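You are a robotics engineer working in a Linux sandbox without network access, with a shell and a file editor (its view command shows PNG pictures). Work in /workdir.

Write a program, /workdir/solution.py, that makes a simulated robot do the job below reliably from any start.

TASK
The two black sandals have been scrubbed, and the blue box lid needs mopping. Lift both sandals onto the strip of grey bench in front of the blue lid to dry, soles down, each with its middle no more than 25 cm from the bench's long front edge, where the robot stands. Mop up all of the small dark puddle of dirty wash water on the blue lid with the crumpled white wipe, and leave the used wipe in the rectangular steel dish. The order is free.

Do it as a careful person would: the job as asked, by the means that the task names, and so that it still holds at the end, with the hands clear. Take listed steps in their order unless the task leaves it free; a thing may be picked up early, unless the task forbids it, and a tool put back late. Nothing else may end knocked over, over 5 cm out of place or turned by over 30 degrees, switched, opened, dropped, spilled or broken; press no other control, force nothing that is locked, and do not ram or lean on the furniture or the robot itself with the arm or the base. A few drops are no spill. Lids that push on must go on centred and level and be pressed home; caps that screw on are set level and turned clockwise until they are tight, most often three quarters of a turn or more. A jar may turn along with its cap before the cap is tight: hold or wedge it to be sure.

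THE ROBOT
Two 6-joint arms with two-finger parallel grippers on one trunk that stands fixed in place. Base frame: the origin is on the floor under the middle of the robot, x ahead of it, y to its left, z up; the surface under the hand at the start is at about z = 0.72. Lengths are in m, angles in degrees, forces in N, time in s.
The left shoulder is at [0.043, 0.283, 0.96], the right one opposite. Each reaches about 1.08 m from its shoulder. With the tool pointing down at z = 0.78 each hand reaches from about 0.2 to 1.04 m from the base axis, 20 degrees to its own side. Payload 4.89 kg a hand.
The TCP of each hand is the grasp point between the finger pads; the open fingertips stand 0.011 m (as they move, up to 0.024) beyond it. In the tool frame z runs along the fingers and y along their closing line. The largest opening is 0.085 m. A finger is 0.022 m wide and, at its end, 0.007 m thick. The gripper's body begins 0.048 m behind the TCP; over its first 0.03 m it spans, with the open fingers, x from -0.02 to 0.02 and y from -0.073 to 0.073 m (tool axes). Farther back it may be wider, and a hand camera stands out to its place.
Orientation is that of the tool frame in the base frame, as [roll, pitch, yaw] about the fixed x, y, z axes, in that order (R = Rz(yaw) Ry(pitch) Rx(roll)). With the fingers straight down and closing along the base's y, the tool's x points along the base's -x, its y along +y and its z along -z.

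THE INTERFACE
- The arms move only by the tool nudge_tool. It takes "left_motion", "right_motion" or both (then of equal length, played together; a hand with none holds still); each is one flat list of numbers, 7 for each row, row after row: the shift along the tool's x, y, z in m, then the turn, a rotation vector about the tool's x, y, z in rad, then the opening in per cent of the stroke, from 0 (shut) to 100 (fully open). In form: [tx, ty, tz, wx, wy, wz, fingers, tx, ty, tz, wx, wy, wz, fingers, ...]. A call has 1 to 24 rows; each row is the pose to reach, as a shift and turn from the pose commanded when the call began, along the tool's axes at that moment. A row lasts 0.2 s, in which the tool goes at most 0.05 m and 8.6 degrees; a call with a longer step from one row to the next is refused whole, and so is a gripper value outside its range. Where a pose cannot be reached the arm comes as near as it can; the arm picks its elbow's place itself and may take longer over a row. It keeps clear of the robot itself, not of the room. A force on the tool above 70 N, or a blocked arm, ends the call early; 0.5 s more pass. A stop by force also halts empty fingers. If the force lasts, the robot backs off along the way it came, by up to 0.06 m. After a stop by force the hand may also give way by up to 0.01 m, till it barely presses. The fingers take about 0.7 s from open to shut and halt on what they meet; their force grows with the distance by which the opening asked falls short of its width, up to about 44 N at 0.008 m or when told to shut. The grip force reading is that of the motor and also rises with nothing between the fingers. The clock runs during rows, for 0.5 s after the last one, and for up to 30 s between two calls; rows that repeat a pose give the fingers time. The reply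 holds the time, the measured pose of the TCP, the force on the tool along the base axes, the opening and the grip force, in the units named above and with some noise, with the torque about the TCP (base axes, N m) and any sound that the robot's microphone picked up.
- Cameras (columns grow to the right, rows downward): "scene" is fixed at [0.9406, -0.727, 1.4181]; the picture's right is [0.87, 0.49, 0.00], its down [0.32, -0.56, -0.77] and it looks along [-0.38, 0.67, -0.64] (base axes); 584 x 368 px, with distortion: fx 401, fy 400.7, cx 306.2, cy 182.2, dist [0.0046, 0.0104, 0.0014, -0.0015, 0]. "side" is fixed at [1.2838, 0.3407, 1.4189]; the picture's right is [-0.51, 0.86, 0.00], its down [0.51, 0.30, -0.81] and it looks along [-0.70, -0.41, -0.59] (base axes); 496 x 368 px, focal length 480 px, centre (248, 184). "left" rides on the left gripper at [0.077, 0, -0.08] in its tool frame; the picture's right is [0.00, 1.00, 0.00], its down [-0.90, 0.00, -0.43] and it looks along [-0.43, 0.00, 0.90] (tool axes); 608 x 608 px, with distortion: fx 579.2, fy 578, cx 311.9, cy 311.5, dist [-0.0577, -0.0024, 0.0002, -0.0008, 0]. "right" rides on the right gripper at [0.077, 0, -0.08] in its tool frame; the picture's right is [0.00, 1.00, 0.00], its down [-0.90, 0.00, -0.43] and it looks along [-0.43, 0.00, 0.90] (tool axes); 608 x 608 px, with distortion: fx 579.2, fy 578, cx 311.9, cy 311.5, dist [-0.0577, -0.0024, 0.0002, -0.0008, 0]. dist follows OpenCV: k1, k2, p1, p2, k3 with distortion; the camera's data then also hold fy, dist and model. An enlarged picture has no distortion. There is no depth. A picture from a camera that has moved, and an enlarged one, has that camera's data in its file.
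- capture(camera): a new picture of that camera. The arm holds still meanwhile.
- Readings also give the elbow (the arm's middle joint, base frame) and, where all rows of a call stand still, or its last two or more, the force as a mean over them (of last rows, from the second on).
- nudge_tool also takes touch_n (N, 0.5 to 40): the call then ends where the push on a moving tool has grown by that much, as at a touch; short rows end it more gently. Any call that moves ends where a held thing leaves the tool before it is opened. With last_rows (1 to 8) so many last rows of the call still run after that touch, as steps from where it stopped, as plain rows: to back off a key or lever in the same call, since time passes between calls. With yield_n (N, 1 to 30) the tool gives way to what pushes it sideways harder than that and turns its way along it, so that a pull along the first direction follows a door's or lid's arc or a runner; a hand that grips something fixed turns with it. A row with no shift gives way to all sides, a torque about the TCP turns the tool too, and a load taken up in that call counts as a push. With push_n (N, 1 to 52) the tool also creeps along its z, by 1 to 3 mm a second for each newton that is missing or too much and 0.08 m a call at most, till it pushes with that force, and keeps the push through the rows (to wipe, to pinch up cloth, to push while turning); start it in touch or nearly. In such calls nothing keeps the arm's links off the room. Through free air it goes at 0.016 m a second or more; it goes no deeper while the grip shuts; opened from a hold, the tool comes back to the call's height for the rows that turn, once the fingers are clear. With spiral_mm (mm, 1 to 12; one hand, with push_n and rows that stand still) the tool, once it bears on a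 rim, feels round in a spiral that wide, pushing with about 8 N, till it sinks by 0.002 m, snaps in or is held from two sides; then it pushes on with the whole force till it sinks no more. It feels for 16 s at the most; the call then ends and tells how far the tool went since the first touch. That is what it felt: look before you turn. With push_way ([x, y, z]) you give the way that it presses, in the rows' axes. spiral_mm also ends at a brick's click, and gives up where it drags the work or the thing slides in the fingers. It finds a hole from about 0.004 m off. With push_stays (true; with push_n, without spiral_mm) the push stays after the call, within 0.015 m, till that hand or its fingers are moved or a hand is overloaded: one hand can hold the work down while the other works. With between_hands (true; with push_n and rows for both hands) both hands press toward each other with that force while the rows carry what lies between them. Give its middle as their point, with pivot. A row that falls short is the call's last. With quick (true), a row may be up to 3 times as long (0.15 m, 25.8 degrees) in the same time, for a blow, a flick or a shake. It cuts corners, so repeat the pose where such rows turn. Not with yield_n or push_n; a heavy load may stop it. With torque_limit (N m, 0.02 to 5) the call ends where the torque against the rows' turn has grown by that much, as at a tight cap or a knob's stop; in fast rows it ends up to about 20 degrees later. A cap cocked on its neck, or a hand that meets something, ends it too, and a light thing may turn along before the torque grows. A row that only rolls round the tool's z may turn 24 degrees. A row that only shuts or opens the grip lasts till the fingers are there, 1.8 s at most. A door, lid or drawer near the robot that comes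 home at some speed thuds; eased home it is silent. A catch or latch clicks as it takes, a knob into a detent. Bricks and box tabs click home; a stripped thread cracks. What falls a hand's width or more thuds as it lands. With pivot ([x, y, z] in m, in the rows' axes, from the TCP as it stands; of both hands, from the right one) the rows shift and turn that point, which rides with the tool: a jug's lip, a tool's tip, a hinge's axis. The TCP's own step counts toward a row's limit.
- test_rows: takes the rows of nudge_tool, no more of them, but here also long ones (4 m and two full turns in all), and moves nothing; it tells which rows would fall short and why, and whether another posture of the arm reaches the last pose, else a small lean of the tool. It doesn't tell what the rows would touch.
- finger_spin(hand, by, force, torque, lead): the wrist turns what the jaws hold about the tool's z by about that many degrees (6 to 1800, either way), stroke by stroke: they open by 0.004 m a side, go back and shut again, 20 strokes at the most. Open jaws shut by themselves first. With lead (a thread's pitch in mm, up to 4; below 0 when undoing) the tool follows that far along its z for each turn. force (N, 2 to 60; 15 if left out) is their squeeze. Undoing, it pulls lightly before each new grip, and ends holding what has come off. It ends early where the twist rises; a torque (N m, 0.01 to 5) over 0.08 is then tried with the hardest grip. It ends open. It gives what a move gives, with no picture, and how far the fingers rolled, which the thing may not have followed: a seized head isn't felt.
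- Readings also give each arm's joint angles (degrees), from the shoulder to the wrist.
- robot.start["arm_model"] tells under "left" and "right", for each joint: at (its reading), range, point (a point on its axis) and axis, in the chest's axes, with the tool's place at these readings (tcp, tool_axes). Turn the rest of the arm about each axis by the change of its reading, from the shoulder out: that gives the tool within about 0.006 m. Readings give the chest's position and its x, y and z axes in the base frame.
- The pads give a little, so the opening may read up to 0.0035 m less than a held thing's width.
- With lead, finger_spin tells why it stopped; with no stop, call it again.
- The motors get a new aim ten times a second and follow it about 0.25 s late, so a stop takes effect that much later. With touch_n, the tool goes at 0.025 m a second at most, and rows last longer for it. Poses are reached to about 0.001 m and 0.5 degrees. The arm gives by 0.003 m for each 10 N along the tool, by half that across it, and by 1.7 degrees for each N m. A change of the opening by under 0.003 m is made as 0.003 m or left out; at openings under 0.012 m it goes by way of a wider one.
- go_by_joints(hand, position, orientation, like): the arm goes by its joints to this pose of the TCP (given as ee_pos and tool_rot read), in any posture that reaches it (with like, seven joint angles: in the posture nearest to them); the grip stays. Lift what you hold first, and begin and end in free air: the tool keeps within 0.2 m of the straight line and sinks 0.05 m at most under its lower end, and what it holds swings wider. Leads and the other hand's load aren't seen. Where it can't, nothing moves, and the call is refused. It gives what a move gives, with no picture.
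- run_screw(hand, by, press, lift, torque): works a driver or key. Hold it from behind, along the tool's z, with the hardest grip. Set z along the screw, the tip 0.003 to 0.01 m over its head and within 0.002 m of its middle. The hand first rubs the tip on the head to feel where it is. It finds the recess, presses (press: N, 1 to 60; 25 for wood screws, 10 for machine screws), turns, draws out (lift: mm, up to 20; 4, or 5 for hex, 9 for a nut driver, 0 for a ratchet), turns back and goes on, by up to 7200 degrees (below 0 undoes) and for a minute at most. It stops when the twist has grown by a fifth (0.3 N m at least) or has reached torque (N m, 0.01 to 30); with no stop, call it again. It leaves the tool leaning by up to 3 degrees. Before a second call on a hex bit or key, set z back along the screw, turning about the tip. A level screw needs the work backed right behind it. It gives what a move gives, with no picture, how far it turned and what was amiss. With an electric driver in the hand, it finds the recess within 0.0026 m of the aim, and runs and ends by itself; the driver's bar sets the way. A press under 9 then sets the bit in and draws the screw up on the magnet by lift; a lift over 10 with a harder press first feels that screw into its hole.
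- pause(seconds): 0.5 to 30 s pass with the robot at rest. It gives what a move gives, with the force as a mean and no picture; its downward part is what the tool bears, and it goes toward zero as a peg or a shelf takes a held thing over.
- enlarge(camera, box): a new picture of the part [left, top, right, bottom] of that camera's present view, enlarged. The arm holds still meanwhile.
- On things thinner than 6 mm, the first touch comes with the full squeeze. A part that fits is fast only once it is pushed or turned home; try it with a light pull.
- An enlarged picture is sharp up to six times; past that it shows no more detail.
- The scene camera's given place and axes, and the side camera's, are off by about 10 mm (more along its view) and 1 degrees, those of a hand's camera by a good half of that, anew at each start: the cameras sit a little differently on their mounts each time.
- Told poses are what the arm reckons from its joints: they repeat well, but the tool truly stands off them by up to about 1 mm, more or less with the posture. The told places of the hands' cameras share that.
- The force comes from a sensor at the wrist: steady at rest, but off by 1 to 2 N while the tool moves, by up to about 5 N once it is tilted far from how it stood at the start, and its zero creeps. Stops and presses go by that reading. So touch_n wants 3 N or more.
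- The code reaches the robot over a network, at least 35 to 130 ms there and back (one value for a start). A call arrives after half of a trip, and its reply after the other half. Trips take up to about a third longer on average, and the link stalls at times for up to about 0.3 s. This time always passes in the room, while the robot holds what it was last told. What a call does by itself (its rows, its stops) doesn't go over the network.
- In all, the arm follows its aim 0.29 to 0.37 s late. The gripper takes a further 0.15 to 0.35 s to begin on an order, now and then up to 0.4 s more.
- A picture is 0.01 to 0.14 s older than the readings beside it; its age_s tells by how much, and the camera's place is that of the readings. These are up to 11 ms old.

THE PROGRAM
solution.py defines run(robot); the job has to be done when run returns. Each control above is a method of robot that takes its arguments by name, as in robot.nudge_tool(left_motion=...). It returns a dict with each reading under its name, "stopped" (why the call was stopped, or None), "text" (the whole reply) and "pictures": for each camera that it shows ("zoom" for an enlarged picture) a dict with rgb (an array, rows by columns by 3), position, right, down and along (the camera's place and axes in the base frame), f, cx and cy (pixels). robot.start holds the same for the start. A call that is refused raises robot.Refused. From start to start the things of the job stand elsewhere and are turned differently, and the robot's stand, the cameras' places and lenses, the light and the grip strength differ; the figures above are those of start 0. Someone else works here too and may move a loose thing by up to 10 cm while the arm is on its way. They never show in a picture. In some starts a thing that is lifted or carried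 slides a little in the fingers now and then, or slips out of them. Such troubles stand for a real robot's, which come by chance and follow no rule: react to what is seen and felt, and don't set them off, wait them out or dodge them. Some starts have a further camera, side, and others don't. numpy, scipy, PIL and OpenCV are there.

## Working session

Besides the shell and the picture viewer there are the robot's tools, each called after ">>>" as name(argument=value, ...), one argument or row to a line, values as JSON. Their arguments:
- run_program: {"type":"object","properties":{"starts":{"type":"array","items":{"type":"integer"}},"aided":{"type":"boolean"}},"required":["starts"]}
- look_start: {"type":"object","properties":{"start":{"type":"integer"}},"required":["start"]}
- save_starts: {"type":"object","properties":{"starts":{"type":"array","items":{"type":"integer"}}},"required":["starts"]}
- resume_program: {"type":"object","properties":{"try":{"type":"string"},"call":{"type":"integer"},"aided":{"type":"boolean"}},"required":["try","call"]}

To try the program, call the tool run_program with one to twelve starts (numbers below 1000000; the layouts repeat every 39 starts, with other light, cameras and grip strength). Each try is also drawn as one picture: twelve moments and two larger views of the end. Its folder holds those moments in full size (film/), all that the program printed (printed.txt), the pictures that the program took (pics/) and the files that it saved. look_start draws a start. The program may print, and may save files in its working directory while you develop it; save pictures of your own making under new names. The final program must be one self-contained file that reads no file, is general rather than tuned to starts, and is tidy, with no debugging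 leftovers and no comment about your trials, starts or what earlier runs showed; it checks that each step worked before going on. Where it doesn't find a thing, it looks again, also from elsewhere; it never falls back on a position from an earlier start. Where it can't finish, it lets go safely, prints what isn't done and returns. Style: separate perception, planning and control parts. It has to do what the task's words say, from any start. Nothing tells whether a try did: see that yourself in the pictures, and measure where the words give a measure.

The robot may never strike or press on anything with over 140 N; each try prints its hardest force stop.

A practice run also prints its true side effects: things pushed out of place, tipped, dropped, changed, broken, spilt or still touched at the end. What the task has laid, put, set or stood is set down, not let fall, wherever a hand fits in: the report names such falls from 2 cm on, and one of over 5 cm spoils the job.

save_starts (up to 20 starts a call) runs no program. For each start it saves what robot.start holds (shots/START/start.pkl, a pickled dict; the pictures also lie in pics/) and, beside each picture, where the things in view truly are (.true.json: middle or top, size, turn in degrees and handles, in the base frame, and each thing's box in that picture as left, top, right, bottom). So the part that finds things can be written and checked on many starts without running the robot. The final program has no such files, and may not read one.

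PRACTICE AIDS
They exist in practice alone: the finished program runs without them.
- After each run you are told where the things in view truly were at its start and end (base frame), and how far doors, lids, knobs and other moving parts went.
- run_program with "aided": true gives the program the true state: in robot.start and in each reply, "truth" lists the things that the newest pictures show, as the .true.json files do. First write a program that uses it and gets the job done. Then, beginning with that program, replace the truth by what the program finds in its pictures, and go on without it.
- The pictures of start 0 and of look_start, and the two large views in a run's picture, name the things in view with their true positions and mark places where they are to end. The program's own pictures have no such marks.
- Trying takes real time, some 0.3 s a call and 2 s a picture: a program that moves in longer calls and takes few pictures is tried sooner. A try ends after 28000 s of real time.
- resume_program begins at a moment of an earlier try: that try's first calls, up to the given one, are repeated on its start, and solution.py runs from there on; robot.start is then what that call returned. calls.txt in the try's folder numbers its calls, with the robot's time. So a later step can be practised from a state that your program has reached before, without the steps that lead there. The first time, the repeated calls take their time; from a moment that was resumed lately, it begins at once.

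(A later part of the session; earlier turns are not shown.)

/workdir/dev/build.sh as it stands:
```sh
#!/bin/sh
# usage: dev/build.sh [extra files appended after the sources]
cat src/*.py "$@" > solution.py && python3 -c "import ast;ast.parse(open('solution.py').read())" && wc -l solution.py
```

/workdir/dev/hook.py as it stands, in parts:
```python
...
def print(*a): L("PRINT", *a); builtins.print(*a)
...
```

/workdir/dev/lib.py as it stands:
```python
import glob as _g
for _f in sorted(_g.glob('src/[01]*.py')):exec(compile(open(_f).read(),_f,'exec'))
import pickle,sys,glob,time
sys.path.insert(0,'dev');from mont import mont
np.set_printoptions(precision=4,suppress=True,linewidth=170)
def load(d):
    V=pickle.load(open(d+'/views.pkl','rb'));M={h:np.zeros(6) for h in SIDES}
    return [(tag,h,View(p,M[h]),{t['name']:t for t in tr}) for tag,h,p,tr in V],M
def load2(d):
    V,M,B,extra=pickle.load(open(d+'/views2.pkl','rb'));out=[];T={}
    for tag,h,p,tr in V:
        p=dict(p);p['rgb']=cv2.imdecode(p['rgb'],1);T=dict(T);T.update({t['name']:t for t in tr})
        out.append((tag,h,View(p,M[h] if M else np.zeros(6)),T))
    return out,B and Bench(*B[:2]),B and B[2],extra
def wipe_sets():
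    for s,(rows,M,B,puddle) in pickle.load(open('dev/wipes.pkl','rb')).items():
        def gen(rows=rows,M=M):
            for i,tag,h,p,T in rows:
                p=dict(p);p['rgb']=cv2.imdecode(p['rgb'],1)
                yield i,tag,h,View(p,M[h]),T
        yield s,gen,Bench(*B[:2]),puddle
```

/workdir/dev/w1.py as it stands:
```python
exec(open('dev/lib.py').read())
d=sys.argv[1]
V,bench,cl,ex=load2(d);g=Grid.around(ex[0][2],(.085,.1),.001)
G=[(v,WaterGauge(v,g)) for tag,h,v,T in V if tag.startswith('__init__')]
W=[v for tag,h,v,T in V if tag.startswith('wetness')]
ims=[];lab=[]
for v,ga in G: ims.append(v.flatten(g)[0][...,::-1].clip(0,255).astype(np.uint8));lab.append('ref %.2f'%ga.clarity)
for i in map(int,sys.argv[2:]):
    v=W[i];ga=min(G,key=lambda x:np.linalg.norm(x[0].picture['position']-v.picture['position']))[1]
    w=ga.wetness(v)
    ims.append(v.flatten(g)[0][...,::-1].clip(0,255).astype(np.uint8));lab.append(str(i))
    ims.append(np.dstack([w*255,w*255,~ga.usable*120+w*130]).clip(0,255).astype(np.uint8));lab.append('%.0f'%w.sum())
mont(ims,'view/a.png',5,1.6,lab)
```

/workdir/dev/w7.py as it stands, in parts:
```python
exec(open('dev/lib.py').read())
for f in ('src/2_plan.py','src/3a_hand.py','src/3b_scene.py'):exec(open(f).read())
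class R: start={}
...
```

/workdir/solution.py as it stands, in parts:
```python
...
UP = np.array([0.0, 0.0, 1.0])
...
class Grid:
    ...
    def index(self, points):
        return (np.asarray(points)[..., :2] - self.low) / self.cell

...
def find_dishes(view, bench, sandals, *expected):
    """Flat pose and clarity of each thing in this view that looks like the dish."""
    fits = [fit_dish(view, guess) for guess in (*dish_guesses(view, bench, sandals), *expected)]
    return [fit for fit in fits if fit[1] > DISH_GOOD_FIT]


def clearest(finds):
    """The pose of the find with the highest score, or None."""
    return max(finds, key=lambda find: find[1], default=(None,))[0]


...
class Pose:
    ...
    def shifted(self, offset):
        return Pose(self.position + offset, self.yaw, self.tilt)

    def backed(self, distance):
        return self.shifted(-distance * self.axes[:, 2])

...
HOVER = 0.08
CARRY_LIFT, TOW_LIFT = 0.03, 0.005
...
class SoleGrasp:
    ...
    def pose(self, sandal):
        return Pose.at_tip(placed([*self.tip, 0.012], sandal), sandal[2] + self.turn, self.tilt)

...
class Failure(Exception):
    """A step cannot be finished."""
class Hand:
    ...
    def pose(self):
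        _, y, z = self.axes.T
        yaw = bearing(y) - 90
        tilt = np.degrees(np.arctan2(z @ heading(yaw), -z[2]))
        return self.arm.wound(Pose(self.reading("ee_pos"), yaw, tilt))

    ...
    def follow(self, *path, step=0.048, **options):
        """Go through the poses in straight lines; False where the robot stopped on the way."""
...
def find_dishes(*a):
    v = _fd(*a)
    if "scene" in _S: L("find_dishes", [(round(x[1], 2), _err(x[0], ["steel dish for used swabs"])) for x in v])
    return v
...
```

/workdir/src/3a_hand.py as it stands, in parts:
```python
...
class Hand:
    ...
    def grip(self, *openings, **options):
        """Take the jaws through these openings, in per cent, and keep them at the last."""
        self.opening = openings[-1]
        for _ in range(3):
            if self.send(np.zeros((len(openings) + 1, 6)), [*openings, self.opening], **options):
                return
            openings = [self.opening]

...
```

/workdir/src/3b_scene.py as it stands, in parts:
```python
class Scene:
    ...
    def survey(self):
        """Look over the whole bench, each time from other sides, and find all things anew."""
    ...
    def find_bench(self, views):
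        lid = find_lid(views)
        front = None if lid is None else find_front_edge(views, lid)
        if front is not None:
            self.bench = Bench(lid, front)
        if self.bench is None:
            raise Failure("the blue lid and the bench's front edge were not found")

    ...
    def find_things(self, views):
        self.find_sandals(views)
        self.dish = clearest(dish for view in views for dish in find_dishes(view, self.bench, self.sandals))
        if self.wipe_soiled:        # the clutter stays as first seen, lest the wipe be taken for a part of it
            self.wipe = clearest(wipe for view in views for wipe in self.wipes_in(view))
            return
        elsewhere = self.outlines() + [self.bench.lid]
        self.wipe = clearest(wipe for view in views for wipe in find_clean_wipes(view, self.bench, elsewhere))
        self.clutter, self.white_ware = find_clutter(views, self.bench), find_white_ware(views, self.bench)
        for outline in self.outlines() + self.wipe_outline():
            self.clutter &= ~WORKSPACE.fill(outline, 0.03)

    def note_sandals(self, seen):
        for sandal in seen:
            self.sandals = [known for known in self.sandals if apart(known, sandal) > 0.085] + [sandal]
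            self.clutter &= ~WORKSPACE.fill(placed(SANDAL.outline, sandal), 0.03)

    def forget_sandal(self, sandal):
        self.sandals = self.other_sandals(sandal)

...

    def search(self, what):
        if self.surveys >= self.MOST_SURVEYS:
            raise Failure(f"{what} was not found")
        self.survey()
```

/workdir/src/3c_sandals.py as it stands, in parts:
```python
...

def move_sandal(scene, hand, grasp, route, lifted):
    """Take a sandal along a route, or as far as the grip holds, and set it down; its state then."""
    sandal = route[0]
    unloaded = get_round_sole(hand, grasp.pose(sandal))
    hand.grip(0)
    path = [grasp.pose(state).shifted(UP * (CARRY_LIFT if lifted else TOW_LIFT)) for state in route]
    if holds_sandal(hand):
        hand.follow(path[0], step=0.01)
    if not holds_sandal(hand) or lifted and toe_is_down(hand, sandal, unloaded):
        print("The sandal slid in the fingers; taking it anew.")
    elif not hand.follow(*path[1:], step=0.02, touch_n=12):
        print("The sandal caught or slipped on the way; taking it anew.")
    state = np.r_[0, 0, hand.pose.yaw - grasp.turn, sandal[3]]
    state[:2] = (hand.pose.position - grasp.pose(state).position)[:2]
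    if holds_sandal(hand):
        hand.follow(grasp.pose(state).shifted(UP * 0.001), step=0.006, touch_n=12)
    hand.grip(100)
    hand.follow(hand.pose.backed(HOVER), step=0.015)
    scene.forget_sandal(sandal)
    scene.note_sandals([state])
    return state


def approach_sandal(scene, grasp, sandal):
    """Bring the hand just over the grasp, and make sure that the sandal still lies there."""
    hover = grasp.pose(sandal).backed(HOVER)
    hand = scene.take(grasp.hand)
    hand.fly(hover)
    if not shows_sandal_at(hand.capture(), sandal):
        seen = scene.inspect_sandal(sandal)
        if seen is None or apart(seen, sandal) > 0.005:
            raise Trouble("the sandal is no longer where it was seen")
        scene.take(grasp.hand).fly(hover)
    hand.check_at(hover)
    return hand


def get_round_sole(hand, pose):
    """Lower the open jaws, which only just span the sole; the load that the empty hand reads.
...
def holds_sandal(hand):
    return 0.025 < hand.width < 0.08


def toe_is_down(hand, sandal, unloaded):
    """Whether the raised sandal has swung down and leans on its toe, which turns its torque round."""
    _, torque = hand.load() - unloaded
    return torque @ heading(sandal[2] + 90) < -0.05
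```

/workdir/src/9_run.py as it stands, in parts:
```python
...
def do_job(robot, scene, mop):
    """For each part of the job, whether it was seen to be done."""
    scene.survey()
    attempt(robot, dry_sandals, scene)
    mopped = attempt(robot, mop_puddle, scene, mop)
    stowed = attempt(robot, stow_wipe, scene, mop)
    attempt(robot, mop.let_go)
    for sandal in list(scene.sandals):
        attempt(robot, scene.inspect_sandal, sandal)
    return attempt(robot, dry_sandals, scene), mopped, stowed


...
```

View /workdir/view/a.png

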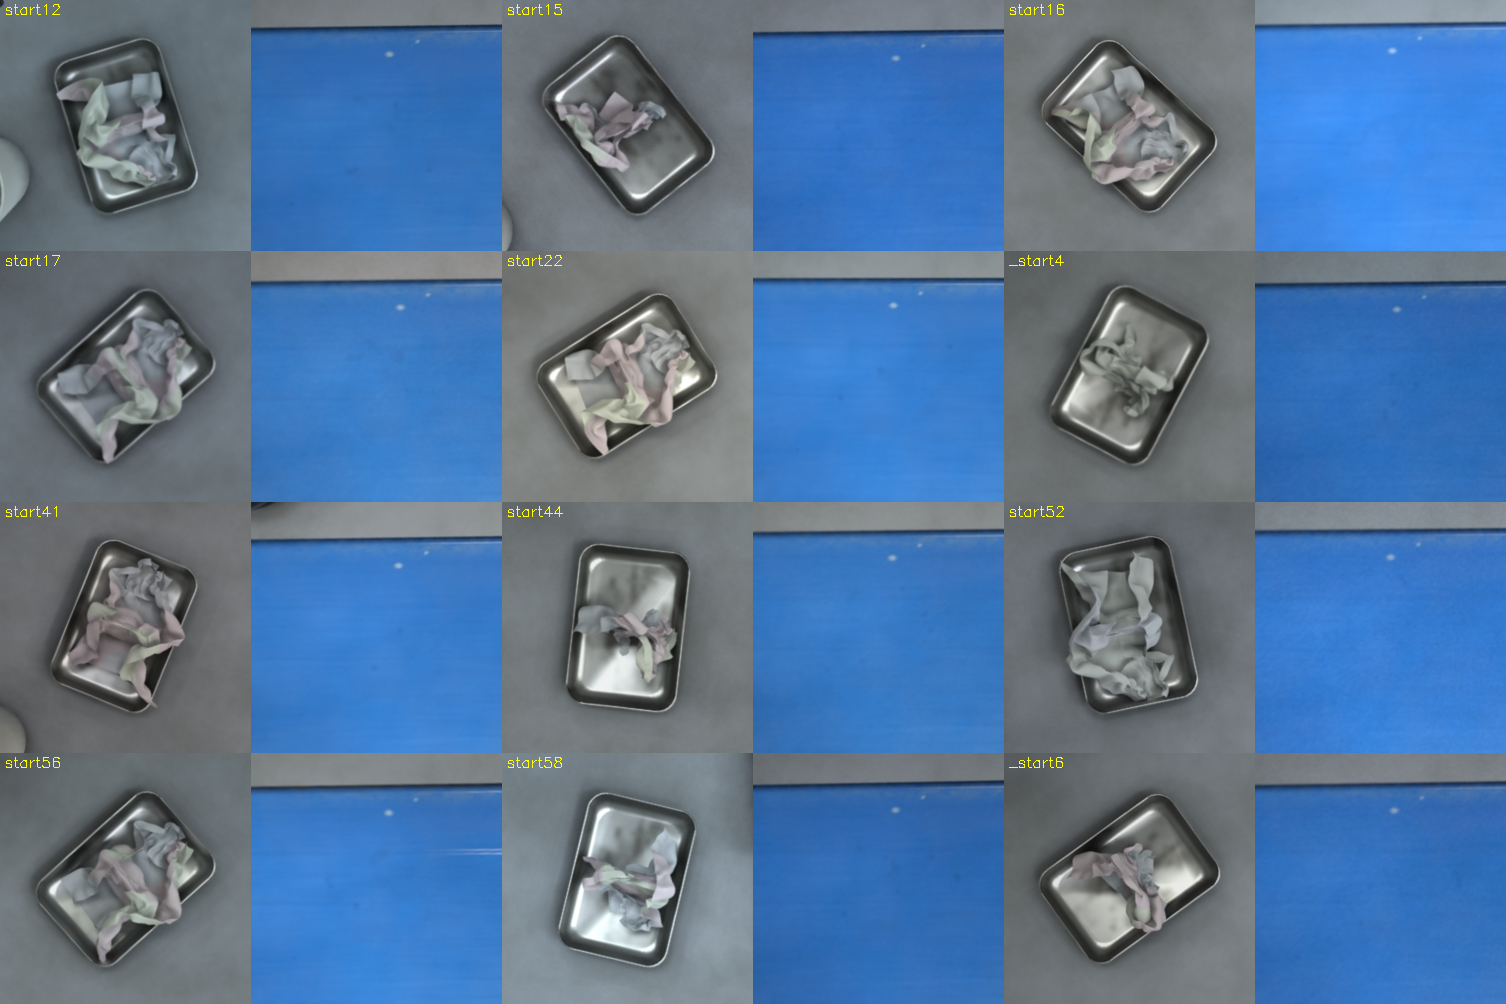

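```bash
cd /workdir; for s in 41 56; do echo == $s; grep -B4 -A4 "PRINT The sandal" runs/035_start$s/log.txt | cut -c1-215 | sed 's/; the commanded.*//'; done; sed -n 28,46p runs/034_start17/calls.txt
```

```text
== 41
 257.7    #118 left [0.8669, 0.0272, 0.746] F [-1.8, -0.2, 6.6] w 0.0647 19.4   S[0.810 0.028 -178 t0 f0] 
 259.8    #119 left [0.8671, 0.0273, 0.7692] F [-0.3, 0.4, -2.6] w 0.0629 19.0   S[0.809 0.029 -178 t3 f13] 
 261.0    #120 left [0.8671, 0.0273, 0.7692] F [-0.2, 0.6, -2.3] w 0.0629 18.9   S[0.809 0.029 -178 t3 f13] 
 277.3    #121 left [0.5508, 0.0343, 0.7737] F [-0.8, -1.1, 0.3] w 0.0541 0.0 {'touch_n': 12}  S[0.497 0.028 -180 t0 f0] stopped in row 20 (left hand): the held thing left the tool
 277.3 PRINT The sandal caught or slipped on the way; taking it anew.
 278.8    #122 left [0.5506, 0.034, 0.7648] F [-1.7, 0.1, 2.5] w 0.0 16.8 {'touch_n': 12}  S[0.497 0.028 -180 t0 f0] stopped in row 4 (left hand): the force on the tool changed by as much as was asked
 281.0    #123 left [0.5505, 0.0341, 0.7648] F [-0.4, 0.7, -0.6] w 0.0853 0.1   S[0.497 0.028 -180 t0 f0] 
 285.0 inspect_sandal [  0.4987   0.0257 180.865   -0.4797] ERR [ 1.7 -2.3] dyaw 0.9 tilt 0 z 0.76 cpu 0.9
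 285.0 dry_sandals True  cpu 7.4
== 56
  98.1    #57 left [0.7317, 0.3801, 0.7449] F [1.9, 0.7, 3.0] w 0.0624 21.0   S[0.732 0.322 -92 t0 f0] 
 100.1    #58 left [0.7321, 0.3803, 0.7707] F [0.4, 0.7, -2.3] w 0.0603 20.9   S[0.732 0.321 -92 t2 f17] 
 101.3    #59 left [0.7321, 0.3803, 0.7706] F [0.5, 0.7, -2.4] w 0.0603 21.5   S[0.732 0.321 -92 t2 f17] 
 113.1    #60 left [0.4909, 0.3395, 0.7744] F [0.6, 0.8, 0.0] w 0.0045 2.0 {'touch_n': 12}  S[0.440 0.339 -179 t0 f0] stopped in row 18 (left hand): the held thing left the tool
 113.1 PRINT The sandal caught or slipped on the way; taking it anew.
 115.1    #61 left [0.4911, 0.3395, 0.7745] F [0.4, 0.6, -0.3] w 0.0852 0.1   S[0.440 0.333 180 t0 f0] 
 119.0 inspect_sandal [  0.4407   0.3321 179.9311   1.    ] ERR [ 0.7 -0.9] dyaw -0.1 tilt 0 z 0.76 cpu 0.6
 125.8 inspect_sandal [  0.9138  -0.0362 119.2238  -1.    ] ERR [0.8 1.8] dyaw 0.2 tilt 0 z 0.76 cpu 0.6
 125.8 plan_lift None  cpu 0.0
--
 184.2    #97 right [0.9053, -0.1089, 0.7456] F [-2.0, -0.7, 5.5] w 0.0612 21.1   S[0.897 -0.052 100 t0 f0] 
 186.3    #98 right [0.9083, -0.1091, 0.7702] F [-0.4, -0.1, -1.8] w 0.06 21.7   S[0.900 -0.052 100 t1 f23] 
 187.4    #99 right [0.9083, -0.1091, 0.7702] F [-0.4, -0.3, -1.7] w 0.06 21.8   S[0.900 -0.052 100 t1 f23] 
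 203.5    #100 right [0.5673, -0.0229, 0.7731] F [-0.1, -0.5, 0.3] w 0.0 20.0 {'touch_n': 12}  S[0.520 -0.003 148 t0 f0] stopped in row 20 (right hand): the held thing left the tool
 203.5 PRINT The sandal caught or slipped on the way; taking it anew.
 205.6    #101 right [0.5674, -0.0231, 0.7731] F [-0.1, -0.2, 0.2] w 0.0852 0.0   S[0.523 0.001 151 t0 f0] 
 214.8 inspect_sandal [  0.5241   0.0009 150.9539  -1.    ] ERR [ 1.1 -0.1] dyaw -0.0 tilt 0 z 0.76 cpu 0.9
 216.7 inspect_sandal [  0.5236   0.0012 150.9302  -1.    ] ERR [0.6 0.2] dyaw -0.1 tilt 0 z 0.76 cpu 1.1
 216.7 plan_lift ['left -55,1 T-180 t-5', ([  0.41 ,   0.168, 180.   ])]  cpu 0.1
28 46.7 s nudge_tool
29 46.8 s capture
30 48.3 s nudge_tool
31 48.3 s capture
32 52.8 s nudge_tool
33 57.5 s nudge_tool
34 58.4 s nudge_tool
35 58.4 s capture
36 60.1 s nudge_tool
37 60.2 s capture
38 62.7 s nudge_tool
39 62.7 s capture
40 65.4 s nudge_tool
41 65.5 s capture
42 68.0 s nudge_tool
43 68.0 s capture
44 69.3 s nudge_tool
45 69.4 s capture
46 85.7 s nudge_tool
```

```bash
cd /workdir; cat > dev/c2.py <<'E'
import re,glob
rows=[]
for f in sorted(glob.glob('runs/03[2345]_start*/log.txt')):
    L=open(f).read().split('\n');mode=None
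    for i,l in enumerate(L):
        if 'plan_lift [' in l:mode='lift';lean=re.search(r' t(-?\d+)',l).group(1)
        if 'plan_tow [' in l:mode='tow'
        m=re.match(r'\s*([\d.]+)\s+#\d+ \w+ \[.*?, ([\d.]+)\] F .*? w ([\d.]+) ([\d.]+) \{\'touch_n\': 12',l)
        if mode=='lift' and m:
            p=re.match(r'\s*([\d.]+)\s+#\d+ \w+ .*? w ([\d.]+) ([\d.]+) .*?t(\d+) f(-?\d+)',L[i-1])
            if not p: mode=None;continue
            j=i
            while "touch_n': 12" in L[j+1] and float(re.search(r', ([\d.]+)\] F',L[j+1]).group(1))>.76 and 'PRINT' not in L[j+1]:j+=1
            e=re.match(r'\s*([\d.]+).*? w ([\d.]+) ([\d.]+) ',L[j]);S=re.findall(r't(\d+) f(-?\d+)',L[j])
            rows.append((float(p.group(3)),f[5:16].strip('/l'),lean,p.group(2),'t%s f%s'%(p.group(4),p.group(5)),'%.0fs'%(float(e.group(1))-float(p.group(1))),e.group(2),S[:1],'SLIP' if 'left the tool' in L[j] else ''));mode=None
rows.sort()
for r in rows:
    if r[0]<25 or r[-1]:print(*r)
print(len(rows),'carries;',sum(r[0]>=25 for r in rows),'with grip>=25 N, slips among them',sum(r[0]>=25 and bool(r[-1]) for r in rows))
E
python3 dev/c2.py
```

```text
16.7 033_start1 -5 0.064 t6 f6 20s 0.064 [('7', '4')] 
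17.6 033_start1 -5 0.0637 t0 f25 14s 0.0637 [('0', '27')] 
18.2 035_start22 -5 0.06 t5 f11 14s 0.06 [('4', '14')] 
18.9 035_start41 0 0.0629 t3 f13 16s 0.0541 [('0', '0')] SLIP
19.2 035_start22 0 0.06 t3 f13 18s 0.06 [('3', '15')] 
19.4 035_start16 -5 0.0616 t0 f22 22s 0.0616 [('0', '25')] 
19.5 035_start58 -5 0.0626 t2 f17 14s 0.0626 [('2', '21')] 
19.6 035_start52 -5 0.0608 t4 f9 24s 0.0608 [('4', '12')] 
19.9 035_start58 0 0.0626 t4 f10 18s 0.0626 [('5', '10')] 
20.2 035_start16 -5 0.0616 t0 f23 13s 0.0616 [('0', '25')] 
20.2 035_start52 -5 0.0608 t0 f23 18s 0.0608 [('0', '26')] 
20.3 035_start41 -5 0.0624 t1 f26 13s 0.0624 [('0', '29')] 
20.9 035_start56 -5 0.06 t2 f15 11s 0.06 [('3', '18')] 
21.5 035_start56 -5 0.0603 t2 f17 12s 0.0045 [('0', '0')] SLIP
21.8 035_start56 -5 0.06 t1 f23 16s 0.0 [('0', '0')] SLIP
21.9 033_start24 -5 0.0592 t0 f25 25s 0.0592 [('1', '27')] 
22.0 033_start24 -5 0.0592 t0 f25 14s 0.0592 [('0', '28')] 
23.0 034_start15 0 0.0589 t0 f21 20s 0.0589 [('0', '26')] 
23.9 034_start15 -5 0.0589 t1 f23 15s 0.0589 [('3', '19')] 
24.0 034_start4 0 0.0592 t0 f25 26s 0.0592 [('1', '24')] 
24.0 035_start15 -5 0.0592 t0 f23 13s 0.0592 [('0', '27')] 
24.0 035_start15 0 0.0592 t1 f21 28s 0.0592 [('1', '23')] 
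24.4 035_start4 -5 0.0588 t0 f23 25s 0.0588 [('0', '25')] 
25.0 034_start3 5 0.0603 t0 f24 15s 0.0414 [('0', '0')] SLIP
31.0 033_start18 -5 0.0581 t0 f26 7s 0.0059 [('0', '0')] SLIP
31.4 034_start18 -5 0.0581 t0 f27 15s 0.0066 [('0', '0')] SLIP
35.0 034_start25 20 0.0569 t0 f22 11s 0.0277 [('0', '0')] SLIP
37.0 034_start6 -5 0.0583 t0 f23 12s 0.0127 [('0', '-1')] SLIP
42.7 033_start2 0 0.056 t0 f29 9s 0.0 [('0', '0')] SLIP
78 carries; 55 with grip>=25 N, slips among them 6
```

```bash
cd /workdir; python3 - <<'E'
def sub(path, old, new):
    s=open(path).read(); assert s.count(old)==1,(path,old,s.count(old)); open(path,'w').write(s.replace(old,new))
sub('src/3c_sandals.py','''        print("The sandal slid in the fingers; taking it anew.")
''','''        print("The sandal slid in the fingers; setting it down to look at it again.")
''')
sub('src/3c_sandals.py','''        print("The sandal caught or slipped on the way; taking it anew.")
''','''        print("The sandal caught or slipped on the way; looking at it again.")
        hand.grip(0)        # the opening tells whether it is still held only once the jaws have come to rest
''')
E
dev/build.sh dev/hook.py
```

```text
1716 solution.py
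```

>>> resume_program(
  try="runs/034_start17",
  call=45,
  aided=true,
)

```text
start 17: the program ran to its end; ended at 507 s after 201 calls; force stops 0; side effects: none; picture: runs/036_start17/film.png
truly, at the start (base frame, m): black right sandal middle [0.731, 0.323, 0.76], turned -92.0 degrees; bench front top [0.378, 0.22, 0.72], turned -90.0 degrees; black left sandal middle [0.913, -0.038, 0.76], turned 119.0 degrees; white wipe middle [0.759, -0.285, 0.731], its own corners [[0.755, -0.205, 0.727], [0.687, -0.35, 0.722], [0.801, -0.383, 0.72], [0.78, -0.211, 0.725]], 61% lying open; steel dish for used swabs middle [0.507, -0.263, 0.729], turned -48.0 degrees; cream brush cup middle [0.61, -0.52, 0.768], turned -90.0 degrees; steel pump dish middle [0.93, 0.292, 0.815], slid to -0.0 (shut 0.0, open 0.006); pale blue toothbrush middle [0.72, 0.5, 0.727], turned 0.0 degrees; steel pump collar middle [0.93, 0.292, 0.768], turned -81.0 degrees
truly, at the end (base frame, m): black right sandal middle [0.407, 0.352, 0.76], turned 180.0 degrees; bench front top [0.378, 0.22, 0.72], turned -90.0 degrees; black left sandal middle [0.409, 0.133, 0.76], turned 179.0 degrees; white wipe middle [0.51, -0.255, 0.739], its own corners [[0.476, -0.216, 0.737], [0.523, -0.305, 0.73], [0.568, -0.274, 0.724], [0.493, -0.205, 0.728]], 25% lying open; steel dish for used swabs middle [0.507, -0.263, 0.729], turned -48.0 degrees; yellow hand brush middle [0.44, 0.6, 0.732], turned -90.0 degrees; cream brush cup middle [0.61, -0.52, 0.768], turned -90.0 degrees; yellow tape roll middle [0.38, 0.75, 0.735], turned -90.0 degrees
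truly, parts that move: steel pump dish slides from 0 (shut) to 6 (open) mm: -0 at the start, -0 to -0 on the way, -0 at the end
Done: both sandals on the strip.
Done: the puddle mopped up.
Done: the wipe in the dish.
```

```bash
cd /workdir; grep -E "fit_mount|things|inspect_sandal|PRINT" runs/036_start17/log.txt | cut -c1-200; grep " wet " runs/036_start17/log.txt | awk '{printf "%s ", $3}'; echo; sed -i "s/tag.startswith('__init__')/'__init__' in tag/" dev/w1.py; n=$(grep -c " wet " runs/036_start17/log.txt); python3 dev/w1.py runs/036_start17 0 3 6 9 $((n-2)) $((n-1))
```

```text
 126.3 fit_mount_on_sandal [-0.0036 -0.0016  0.0001 -0.0005 -0.0009  0.    ]  cpu 5.4
 161.5 fit_mount_on_sandal [-0.0044 -0.0059  0.0006  0.0086 -0.0062  0.    ]  cpu 5.3
 161.5 things [0.24  0.252 0.   ] None ['ERR [1.9 0.7] dyaw -0.4 tilt 0 z 0.76', 'ERR [0.1 0.6] dyaw -0.3 tilt 0 z 0.76'] dish ERR [0.2 0.1] dyaw 0.0 tilt 0 z 0.729 wipe [ 0.7548 -0.2958 85.0883] ERR 
 180.6 inspect_sandal [  0.702    0.2385 267.7004   0.7857] ERR [ 0.  -0.5] dyaw -0.3 tilt 0 z 0.76 cpu 1.1
 185.7 inspect_sandal [  0.702    0.2382 267.6998   0.8215] ERR [ 0.  -0.8] dyaw -0.3 tilt 0 z 0.76 cpu 1.3
 219.2 inspect_sandal [  0.4099   0.3527 180.1576   0.9912] ERR [2.9 0.7] dyaw 0.2 tilt 0 z 0.76 cpu 1.1
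 227.0 inspect_sandal [  0.9128  -0.0369 118.7324  -0.9705] ERR [-0.2  1.1] dyaw -0.3 tilt 0 z 0.76 cpu 0.6
 258.0 inspect_sandal [ 0.9041 -0.0519 96.5153 -1.    ] ERR [0.1 0.1] dyaw -0.5 tilt 0 z 0.76 cpu 0.6
 259.9 inspect_sandal [ 0.9044 -0.0516 96.5879 -1.    ] ERR [0.4 0.4] dyaw -0.4 tilt 0 z 0.76 cpu 0.7
 315.9 inspect_sandal [  0.4113   0.1334 179.0782  -0.9252] ERR [2.3 0.4] dyaw 0.1 tilt 0 z 0.76 cpu 1.3
 346.6 things [0.244 0.25  0.   ] [0.6565 0.1222] ['ERR [1.  1.5] dyaw 0.1 tilt 0 z 0.76', 'ERR [ 0.6 -0.2] dyaw 0.1 tilt 0 z 0.76'] dish ERR [-0.4  0.1] dyaw 0.0 tilt 0 z 0.729 wipe [  0.7506  -0.320
 499.4 inspect_sandal [  0.4068   0.3517 180.2334   1.    ] ERR [-0.2 -0.3] dyaw 0.2 tilt 0 z 0.76 cpu 1.7
 503.0 inspect_sandal [  0.4118   0.1333 179.1646  -0.9436] ERR [2.8 0.3] dyaw 0.2 tilt 0 z 0.76 cpu 1.6
 507.3 PRINT Done: both sandals on the strip.
 507.3 PRINT Done: the puddle mopped up.
 507.3 PRINT Done: the wipe in the dish.
2867 1483 1023 718 556 381 166 39 13 9 1 0 
```

View /workdir/view/a.png

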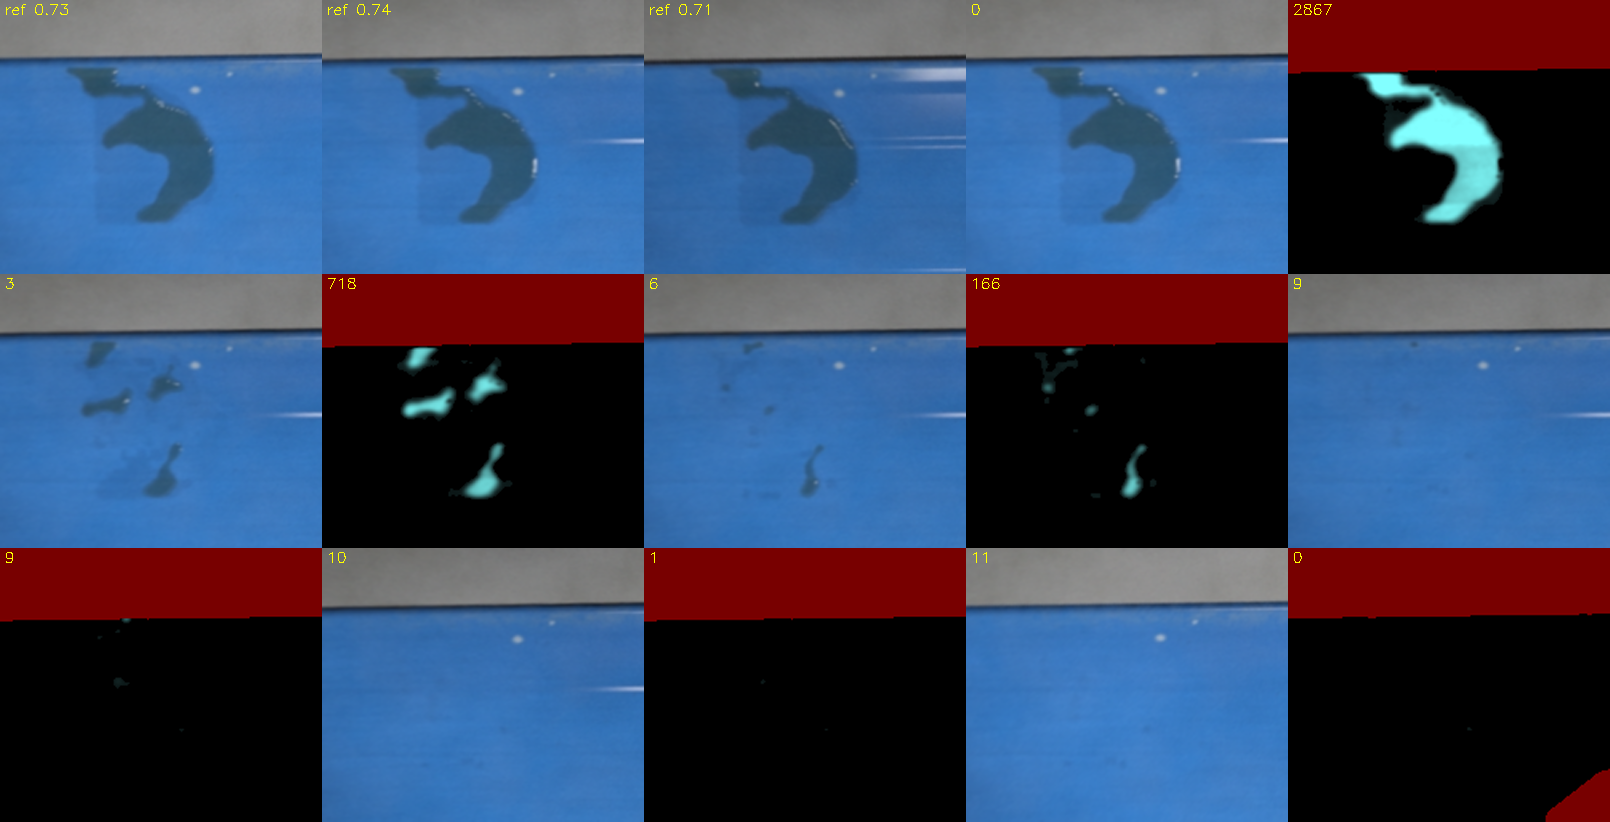

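```bash
cd /workdir; python3 - <<'E'
def sub(path, old, new):
    s=open(path).read(); assert s.count(old)==1,(path,old,s.count(old)); open(path,'w').write(s.replace(old,new))
s=open('src/3c_sandals.py').read()
a,b=s.index('def move_sandal('),s.index('def approach_sandal(')
s=s[:a]+'''def move_sandal(scene, hand, grasp, route, lifted):
    """Take a sandal along a route, or as far as the grip holds, and set it down; its state then."""
    sandal = route[0]
    unloaded = get_round_sole(hand, grasp.pose(sandal))
    path = [grasp.pose(state).shifted(UP * (CARRY_LIFT if lifted else TOW_LIFT)) for state in route]
    try:
        hand.grip(0)
        if holds_sandal(hand):
            hand.follow(path[0], step=0.01)
        if not holds_sandal(hand) or lifted and toe_is_down(hand, sandal, unloaded):
            print("The sandal slid in the fingers; setting it down to look at it again.")
        elif not hand.follow(*path[1:], step=0.02, touch_n=12):
            print("The sandal caught or slipped on the way; looking at it again.")
            hand.grip(0)        # the opening tells whether it is still held only once the jaws are at rest
    finally:
        state = set_sandal_down(hand, grasp, sandal)
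    scene.forget_sandal(sandal)
    scene.note_sandals([state])
    return state


def set_sandal_down(hand, grasp, sandal):
    """Lower the sandal where the hand is, let go and back off; the state that it should have then."""
    state = np.r_[0, 0, hand.pose.yaw - grasp.turn, sandal[3]]
    state[:2] = (hand.pose.position - grasp.pose(state).position)[:2]
    if holds_sandal(hand):
        hand.follow(grasp.pose(state).shifted(UP * 0.001), step=0.006, touch_n=12)
    hand.grip(100)
    hand.follow(hand.pose.backed(HOVER), step=0.015)
    return state


'''+s[b:]
open('src/3c_sandals.py','w').write(s)
sub('src/3b_scene.py','''        self.dish = clearest(dish for view in views for dish in find_dishes(view, self.bench, self.sandals))
''','''        dish = clearest(dish for view in views for dish in find_dishes(view, self.bench, self.sandals))
        self.dish = self.dish if dish is None else dish
''')
E
dev/build.sh; python3 - <<'E'
import ast,re,collections
src=open('/workdir/solution.py').read();t=ast.parse(src)
words=collections.Counter(re.findall(r'[A-Za-z_]\w*',src))
defs=set()
for n in ast.walk(t):
    if isinstance(n,(ast.FunctionDef,ast.ClassDef)):defs.add(n.name)
    if isinstance(n,ast.Name) and isinstance(n.ctx,ast.Store):defs.add(n.id)
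    if isinstance(n,ast.Attribute) and isinstance(n.ctx,ast.Store):defs.add(n.attr)
    if isinstance(n,ast.alias):defs.add(n.asname or n.name)
print('once:',[d for d in defs if words[d]<2])
for f in ast.walk(t):
    if isinstance(f,ast.FunctionDef):
        loads={n.id for n in ast.walk(f) if isinstance(n,ast.Name) and isinstance(n.ctx,ast.Load)}
        st={n.id for n in ast.walk(f) if isinstance(n,ast.Name) and isinstance(n.ctx,ast.Store)}|{a.arg for a in f.args.args}
        u=st-loads-{'_','self','cls'}
        if u:print('unused in',f.name,u)
import builtins
names=defs|{a.arg for n in ast.walk(t) if isinstance(n,ast.arguments) for a in n.args+n.kwonlyargs+[x for x in(n.vararg,n.kwarg) if x]}|set(dir(builtins))|{n.name for n in ast.walk(t) if isinstance(n,ast.ExceptHandler)}
print('undefined:',{n.id for n in ast.walk(t) if isinstance(n,ast.Name)}-names)
print('longest line',max(map(len,src.split('\n'))), 'file/truth words:',[w for w in('open','truth','pickle','load') if re.search(r'\b%s\('%w,src) or (w in('truth','pickle') and w in src)])
E
grep -n "#" solution.py | cut -c1-170
```

```text
1644 solution.py
once: []
undefined: set()
longest line 118 file/truth words: ['load']
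17:TOP = 0.72                      # height of the bench and of the lid
47:# ------------------------------------------------------------------------------------------------
48:# Perception
49:# ------------------------------------------------------------------------------------------------
89:MOUNT_SPREAD = np.repeat([0.006, 0.008], 3)     # how far a camera may sit off its told place: m, rad
371:    SOLE = np.array([  # x, half width, skew
378:    STRAP = np.array([  # x, half width, skew, height
463:    sharp = np.where(points[:, 2] > 0.01, 1.0, 0.1)       # the sole's lower edge fades into its shadow
530:RIM_NORMALS = np.array([1, 1j, -1, -1j])[:, None, None]      # flat vectors as complex numbers
671:    FAINTEST, DEEPEST = 0.045, 0.55     # loss of log blue under a film and under standing water
679:                            cv2.MORPH_ERODE, grid.disc(0.007))      # the lid's rounded edge is dark of itself
687:        self.dry = cv2.erode(cv2.GaussianBlur(dry, (0, 0), 0.8), grid.disc(0.001))     # edges may shift a little
704:# ------------------------------------------------------------------------------------------------
705:# Planning
706:# ------------------------------------------------------------------------------------------------
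708:OPEN_TIP, SHUT_TIP = 0.011, 0.024       # how far the fingertips stand beyond the TCP
709:FREE_HEIGHT = 0.135                     # a TCP this high over the bench has its fingers above all things
832:SOLE_WAIST = -0.057     # just behind the strap: the nearest to its middle that the jaws span a sandal
833:SOLE_ENDS = (           # on a right sandal: the fingertips' place, the way inward, and how poor the hold is
837:                            for y, z in ((0.052, 0.005), (0.07, -0.04))])      # tips and knuckles, tool frame
976:WIPE_CARRY = 0.068      # height of the TCP that keeps a pinched wipe just off the bench and the dish
1036:# ------------------------------------------------------------------------------------------------
1037:# Control
1038:# ------------------------------------------------------------------------------------------------
1140:    PUDDLE_VIEWS = [  # aim beside the puddle, distance, yaw of the left hand, tilt
1143:    SANDAL_VIEWS = [(0.55, -170), (0.42, -120), (0.55, -60), (0.42, 0), (0.55, 60), (0.42, 110)]    # distance, yaw
1144:    CLOSE_VIEWS = [(0.36, 0), (0.45, 90), (0.55, -90), (0.45, 0)]                                   # distance, turn
1218:        if self.wipe_soiled:        # the clutter stays as first seen, lest the wipe be taken for a part of it
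1372:            hand.grip(0)        # the opening tells whether it is still held only once the jaws are at rest
1438:DAB_HEIGHT = SHUT_TIP + 0.0022      # the wipe just touches: a firmer dab or a stroke spreads the water
1439:DRY_AREA = 3e-6                     # m2 of standing water, or as much in thin films, that count as nothing
1441:MOST_OVERHANG = 0.0003              # m2 of the wipe, a corner's tip, that may stand out over the dish's rim
1525:            hand.grip(20)           # this sheds the folds that cling to the fingers' backs
1539:        # A dab pushes water along the jaws' closing line, so that line runs parallel to the lid's near edge.
```

```bash
cd /workdir; cat src/3b_scene.py | sed -n 1,125p
```

```text
class Scene:
    """What the hands' cameras have shown of the bench, kept up to date by looking again."""
    SURVEY = {"left": [(0.42, 0.42), (0.42, 0.1), (0.8, 0.4), (0.85, 0.08)],
              "right": [(0.42, -0.2), (0.48, -0.48), (0.8, -0.45), (0.86, -0.15)]}
    PUDDLE_VIEWS = [  # aim beside the puddle, distance, yaw of the left hand, tilt
        ((0, 0), 0.45, -150, -25), ((0, 0), 0.24, -150, -10), ((0, 0), 0.26, -90, 10),
        ((0.04, 0.04), 0.26, -30, -20), ((-0.03, -0.03), 0.28, 30, 5), ((0, 0), 0.4, 30, -5)]
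    SANDAL_VIEWS = [(0.55, -170), (0.42, -120), (0.55, -60), (0.42, 0), (0.55, 60), (0.42, 110)]    # distance, yaw
    CLOSE_VIEWS = [(0.36, 0), (0.45, 90), (0.55, -90), (0.45, 0)]                                   # distance, turn
    MOST_SURVEYS = 5

    def __init__(self, robot):
        self.hands = {name: Hand(robot, name) for name in SIDES}
        self.bench = self.puddle = self.dish = self.wipe = None
        self.clutter, self.white_ware = np.zeros((2, *WORKSPACE.shape), bool)
        self.sandals = []
        self.wipe_soiled = False
        self.surveys = 0

    def take(self, name):
        """The hand of this name, with the other one out of its way."""
        for hand in self.hands.values():
            if hand.name != name:
                hand.rest()
        return self.hands[name]

    def nearest_hand(self, place):
        return self.take(min(ARMS, key=lambda name: apart(ARMS[name].shoulder, place)))

    def look(self, hand, target, distance, yaw):
        hand.fly(hand.arm.view_pose(np.asarray(target), distance, yaw))
        return hand.capture()

    def survey(self):
        """Look over the whole bench, each time from other sides, and find all things anew."""
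        views = []
        swing = (0, 50, -50)[self.surveys % 3]
        self.surveys += 1
        for name, targets in self.SURVEY.items():
            hand = self.take(name)
            views += [self.look(hand, target, 0.55, swing - hand.arm.side * 120 * (target[0] > 0.7))
                      for target in targets]
        self.find_bench(views)
        self.puddle = self.puddle if self.puddle is not None else find_puddle(views, self.bench.lid)
        for name in reversed(SIDES):
            if not self.hands[name].mount.any():
                fits = self.mount_fits(self.take(name), views)
                self.hands[name].mount[:] = next((mount for mount in fits if mount is not None), 0)
        self.find_bench(views)
        self.find_things(views)

    def find_bench(self, views):
        lid = find_lid(views)
        front = None if lid is None else find_front_edge(views, lid)
        if front is not None:
            self.bench = Bench(lid, front)
        if self.bench is None:
            raise Failure("the blue lid and the bench's front edge were not found")

    def mount_fits(self, hand, survey):
        """Tries at how the hand's camera sits on its mount: from views of the puddle, then of each sandal."""
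        side = hand.arm.side
        if self.puddle is not None:
            views = []
            for aside, distance, yaw, tilt in self.PUDDLE_VIEWS:
                hand.fly(hand.arm.drawn_in(Pose.looking_at(self.puddle + aside, distance, side * yaw, tilt)))
                views.append(hand.capture())
            yield fit_mount_on_puddle(views, self.puddle)
        self.find_sandals(survey)
        for sandal in sorted(self.sandals, key=lambda sandal: apart(sandal, hand.arm.shoulder)):
            views = [self.look(hand, sandal, distance, side * yaw) for distance, yaw in self.SANDAL_VIEWS]
            yield fit_mount_on_sandal(views, self.bench, sandal)

    def find_sandals(self, views):
        self.sandals = []
        for view in views:
            self.note_sandals(find_sandals(view, self.bench))

    def find_things(self, views):
        self.find_sandals(views)
        dish = clearest(dish for view in views for dish in find_dishes(view, self.bench, self.sandals))
        self.dish = self.dish if dish is None else dish
        if self.wipe_soiled:        # the clutter stays as first seen, lest the wipe be taken for a part of it
            self.wipe = clearest(wipe for view in views for wipe in self.wipes_in(view))
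            return
        elsewhere = self.outlines() + [self.bench.lid]
        self.wipe = clearest(wipe for view in views for wipe in find_clean_wipes(view, self.bench, elsewhere))
        self.clutter, self.white_ware = find_clutter(views, self.bench), find_white_ware(views, self.bench)
        for outline in self.outlines() + self.wipe_outline():
            self.clutter &= ~WORKSPACE.fill(outline, 0.03)

    def note_sandals(self, seen):
        for sandal in seen:
            self.sandals = [known for known in self.sandals if apart(known, sandal) > 0.085] + [sandal]
            self.clutter &= ~WORKSPACE.fill(placed(SANDAL.outline, sandal), 0.03)

    def forget_sandal(self, sandal):
        self.sandals = self.other_sandals(sandal)

    def other_sandals(self, sandal):
        return [known for known in self.sandals if sandal is None or apart(known, sandal) > 0.03]

    def outlines(self, but=None):
        """The outlines of the sandals and the dish."""
        outlines = [placed(SANDAL.outline, sandal) for sandal in self.other_sandals(but)]
        return outlines + ([] if self.dish is None else [placed(rectangle(DISH_HALF), self.dish)])

    def wipe_outline(self):
        return [] if self.wipe is None else [placed(rectangle(WIPE_HALF), self.wipe)]

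    def room_for(self, sandal):
        puddle = [] if self.puddle is None else [placed(rectangle((0.025, 0.025)), [*self.puddle, 0])]
        return Room(self.clutter | self.white_ware, self.outlines(but=sandal) + puddle + self.wipe_outline())

    def room_over_dish(self):
        """The room that the things leave which are taller than the dish."""
        return Room(self.clutter, [placed(SANDAL.outline, sandal) for sandal in self.sandals])

    def wipes_in(self, view):
        """What this view shows that is like the wipe and not a part of the clutter."""
        near_clutter = ndimage.maximum_filter(self.clutter, 9)
        for find in (find_crumpled_wipes,) if self.wipe_soiled else (find_clean_wipes, find_crumpled_wipes):
            wipes = [wipe for wipe in find(view, self.bench, self.outlines())
```

```bash
cd /workdir; python3 - <<'E'
def sub(path, old, new):
    s=open(path).read(); assert s.count(old)==1,(path,old,s.count(old)); open(path,'w').write(s.replace(old,new))
sub('src/3b_scene.py','''        if self.bench is None:
            raise Failure("the blue lid and the bench's front edge were not found")
''','')
sub('src/3b_scene.py','''        self.find_bench(views)
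        self.puddle = self.puddle if''','''        self.find_bench(views)
        if self.bench is None:
            return
        self.puddle = self.puddle if''')
sub('src/3b_scene.py','''    def search(self, what):
''','''    def search(self, what):
        """Survey the bench for something that is missing, as long as there is hope."""
''')
sub('src/9_run.py','''    scene.survey()
''','''    while scene.bench is None:
        scene.search("the bench with the blue lid")
''')
E
dev/build.sh; python3 -c "import solution; print('ok')"; tail -32 solution.py; cp solution.py dev/final_v1.py
```

```text
1646 solution.py
ok


def attempt(robot, step, *arguments):
    """What a step returns, or False where it gave up."""
    try:
        return step(*arguments)
    except (Trouble, Failure, robot.Refused) as trouble:
        print(f"Giving up a step: {trouble}.")
        return False


def do_job(robot, scene, mop):
    """For each part of the job, whether it was seen to be done."""
    while scene.bench is None:
        scene.search("the bench with the blue lid")
    attempt(robot, dry_sandals, scene)
    mopped = attempt(robot, mop_puddle, scene, mop)
    stowed = attempt(robot, stow_wipe, scene, mop)
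    attempt(robot, mop.let_go)
    for sandal in list(scene.sandals):
        attempt(robot, scene.inspect_sandal, sandal)
    return attempt(robot, dry_sandals, scene), mopped, stowed


def run(robot):
    scene = Scene(robot)
    results = attempt(robot, do_job, robot, scene, Mop(scene)) or (False,) * 3
    for hand in scene.hands.values():
        attempt(robot, hand.rest)
    parts = ("both sandals on the strip", "the puddle mopped up", "the wipe in the dish")
    for part, done in zip(parts, results):
        print(f"{'Done' if done else 'Not done'}: {part}.")
```

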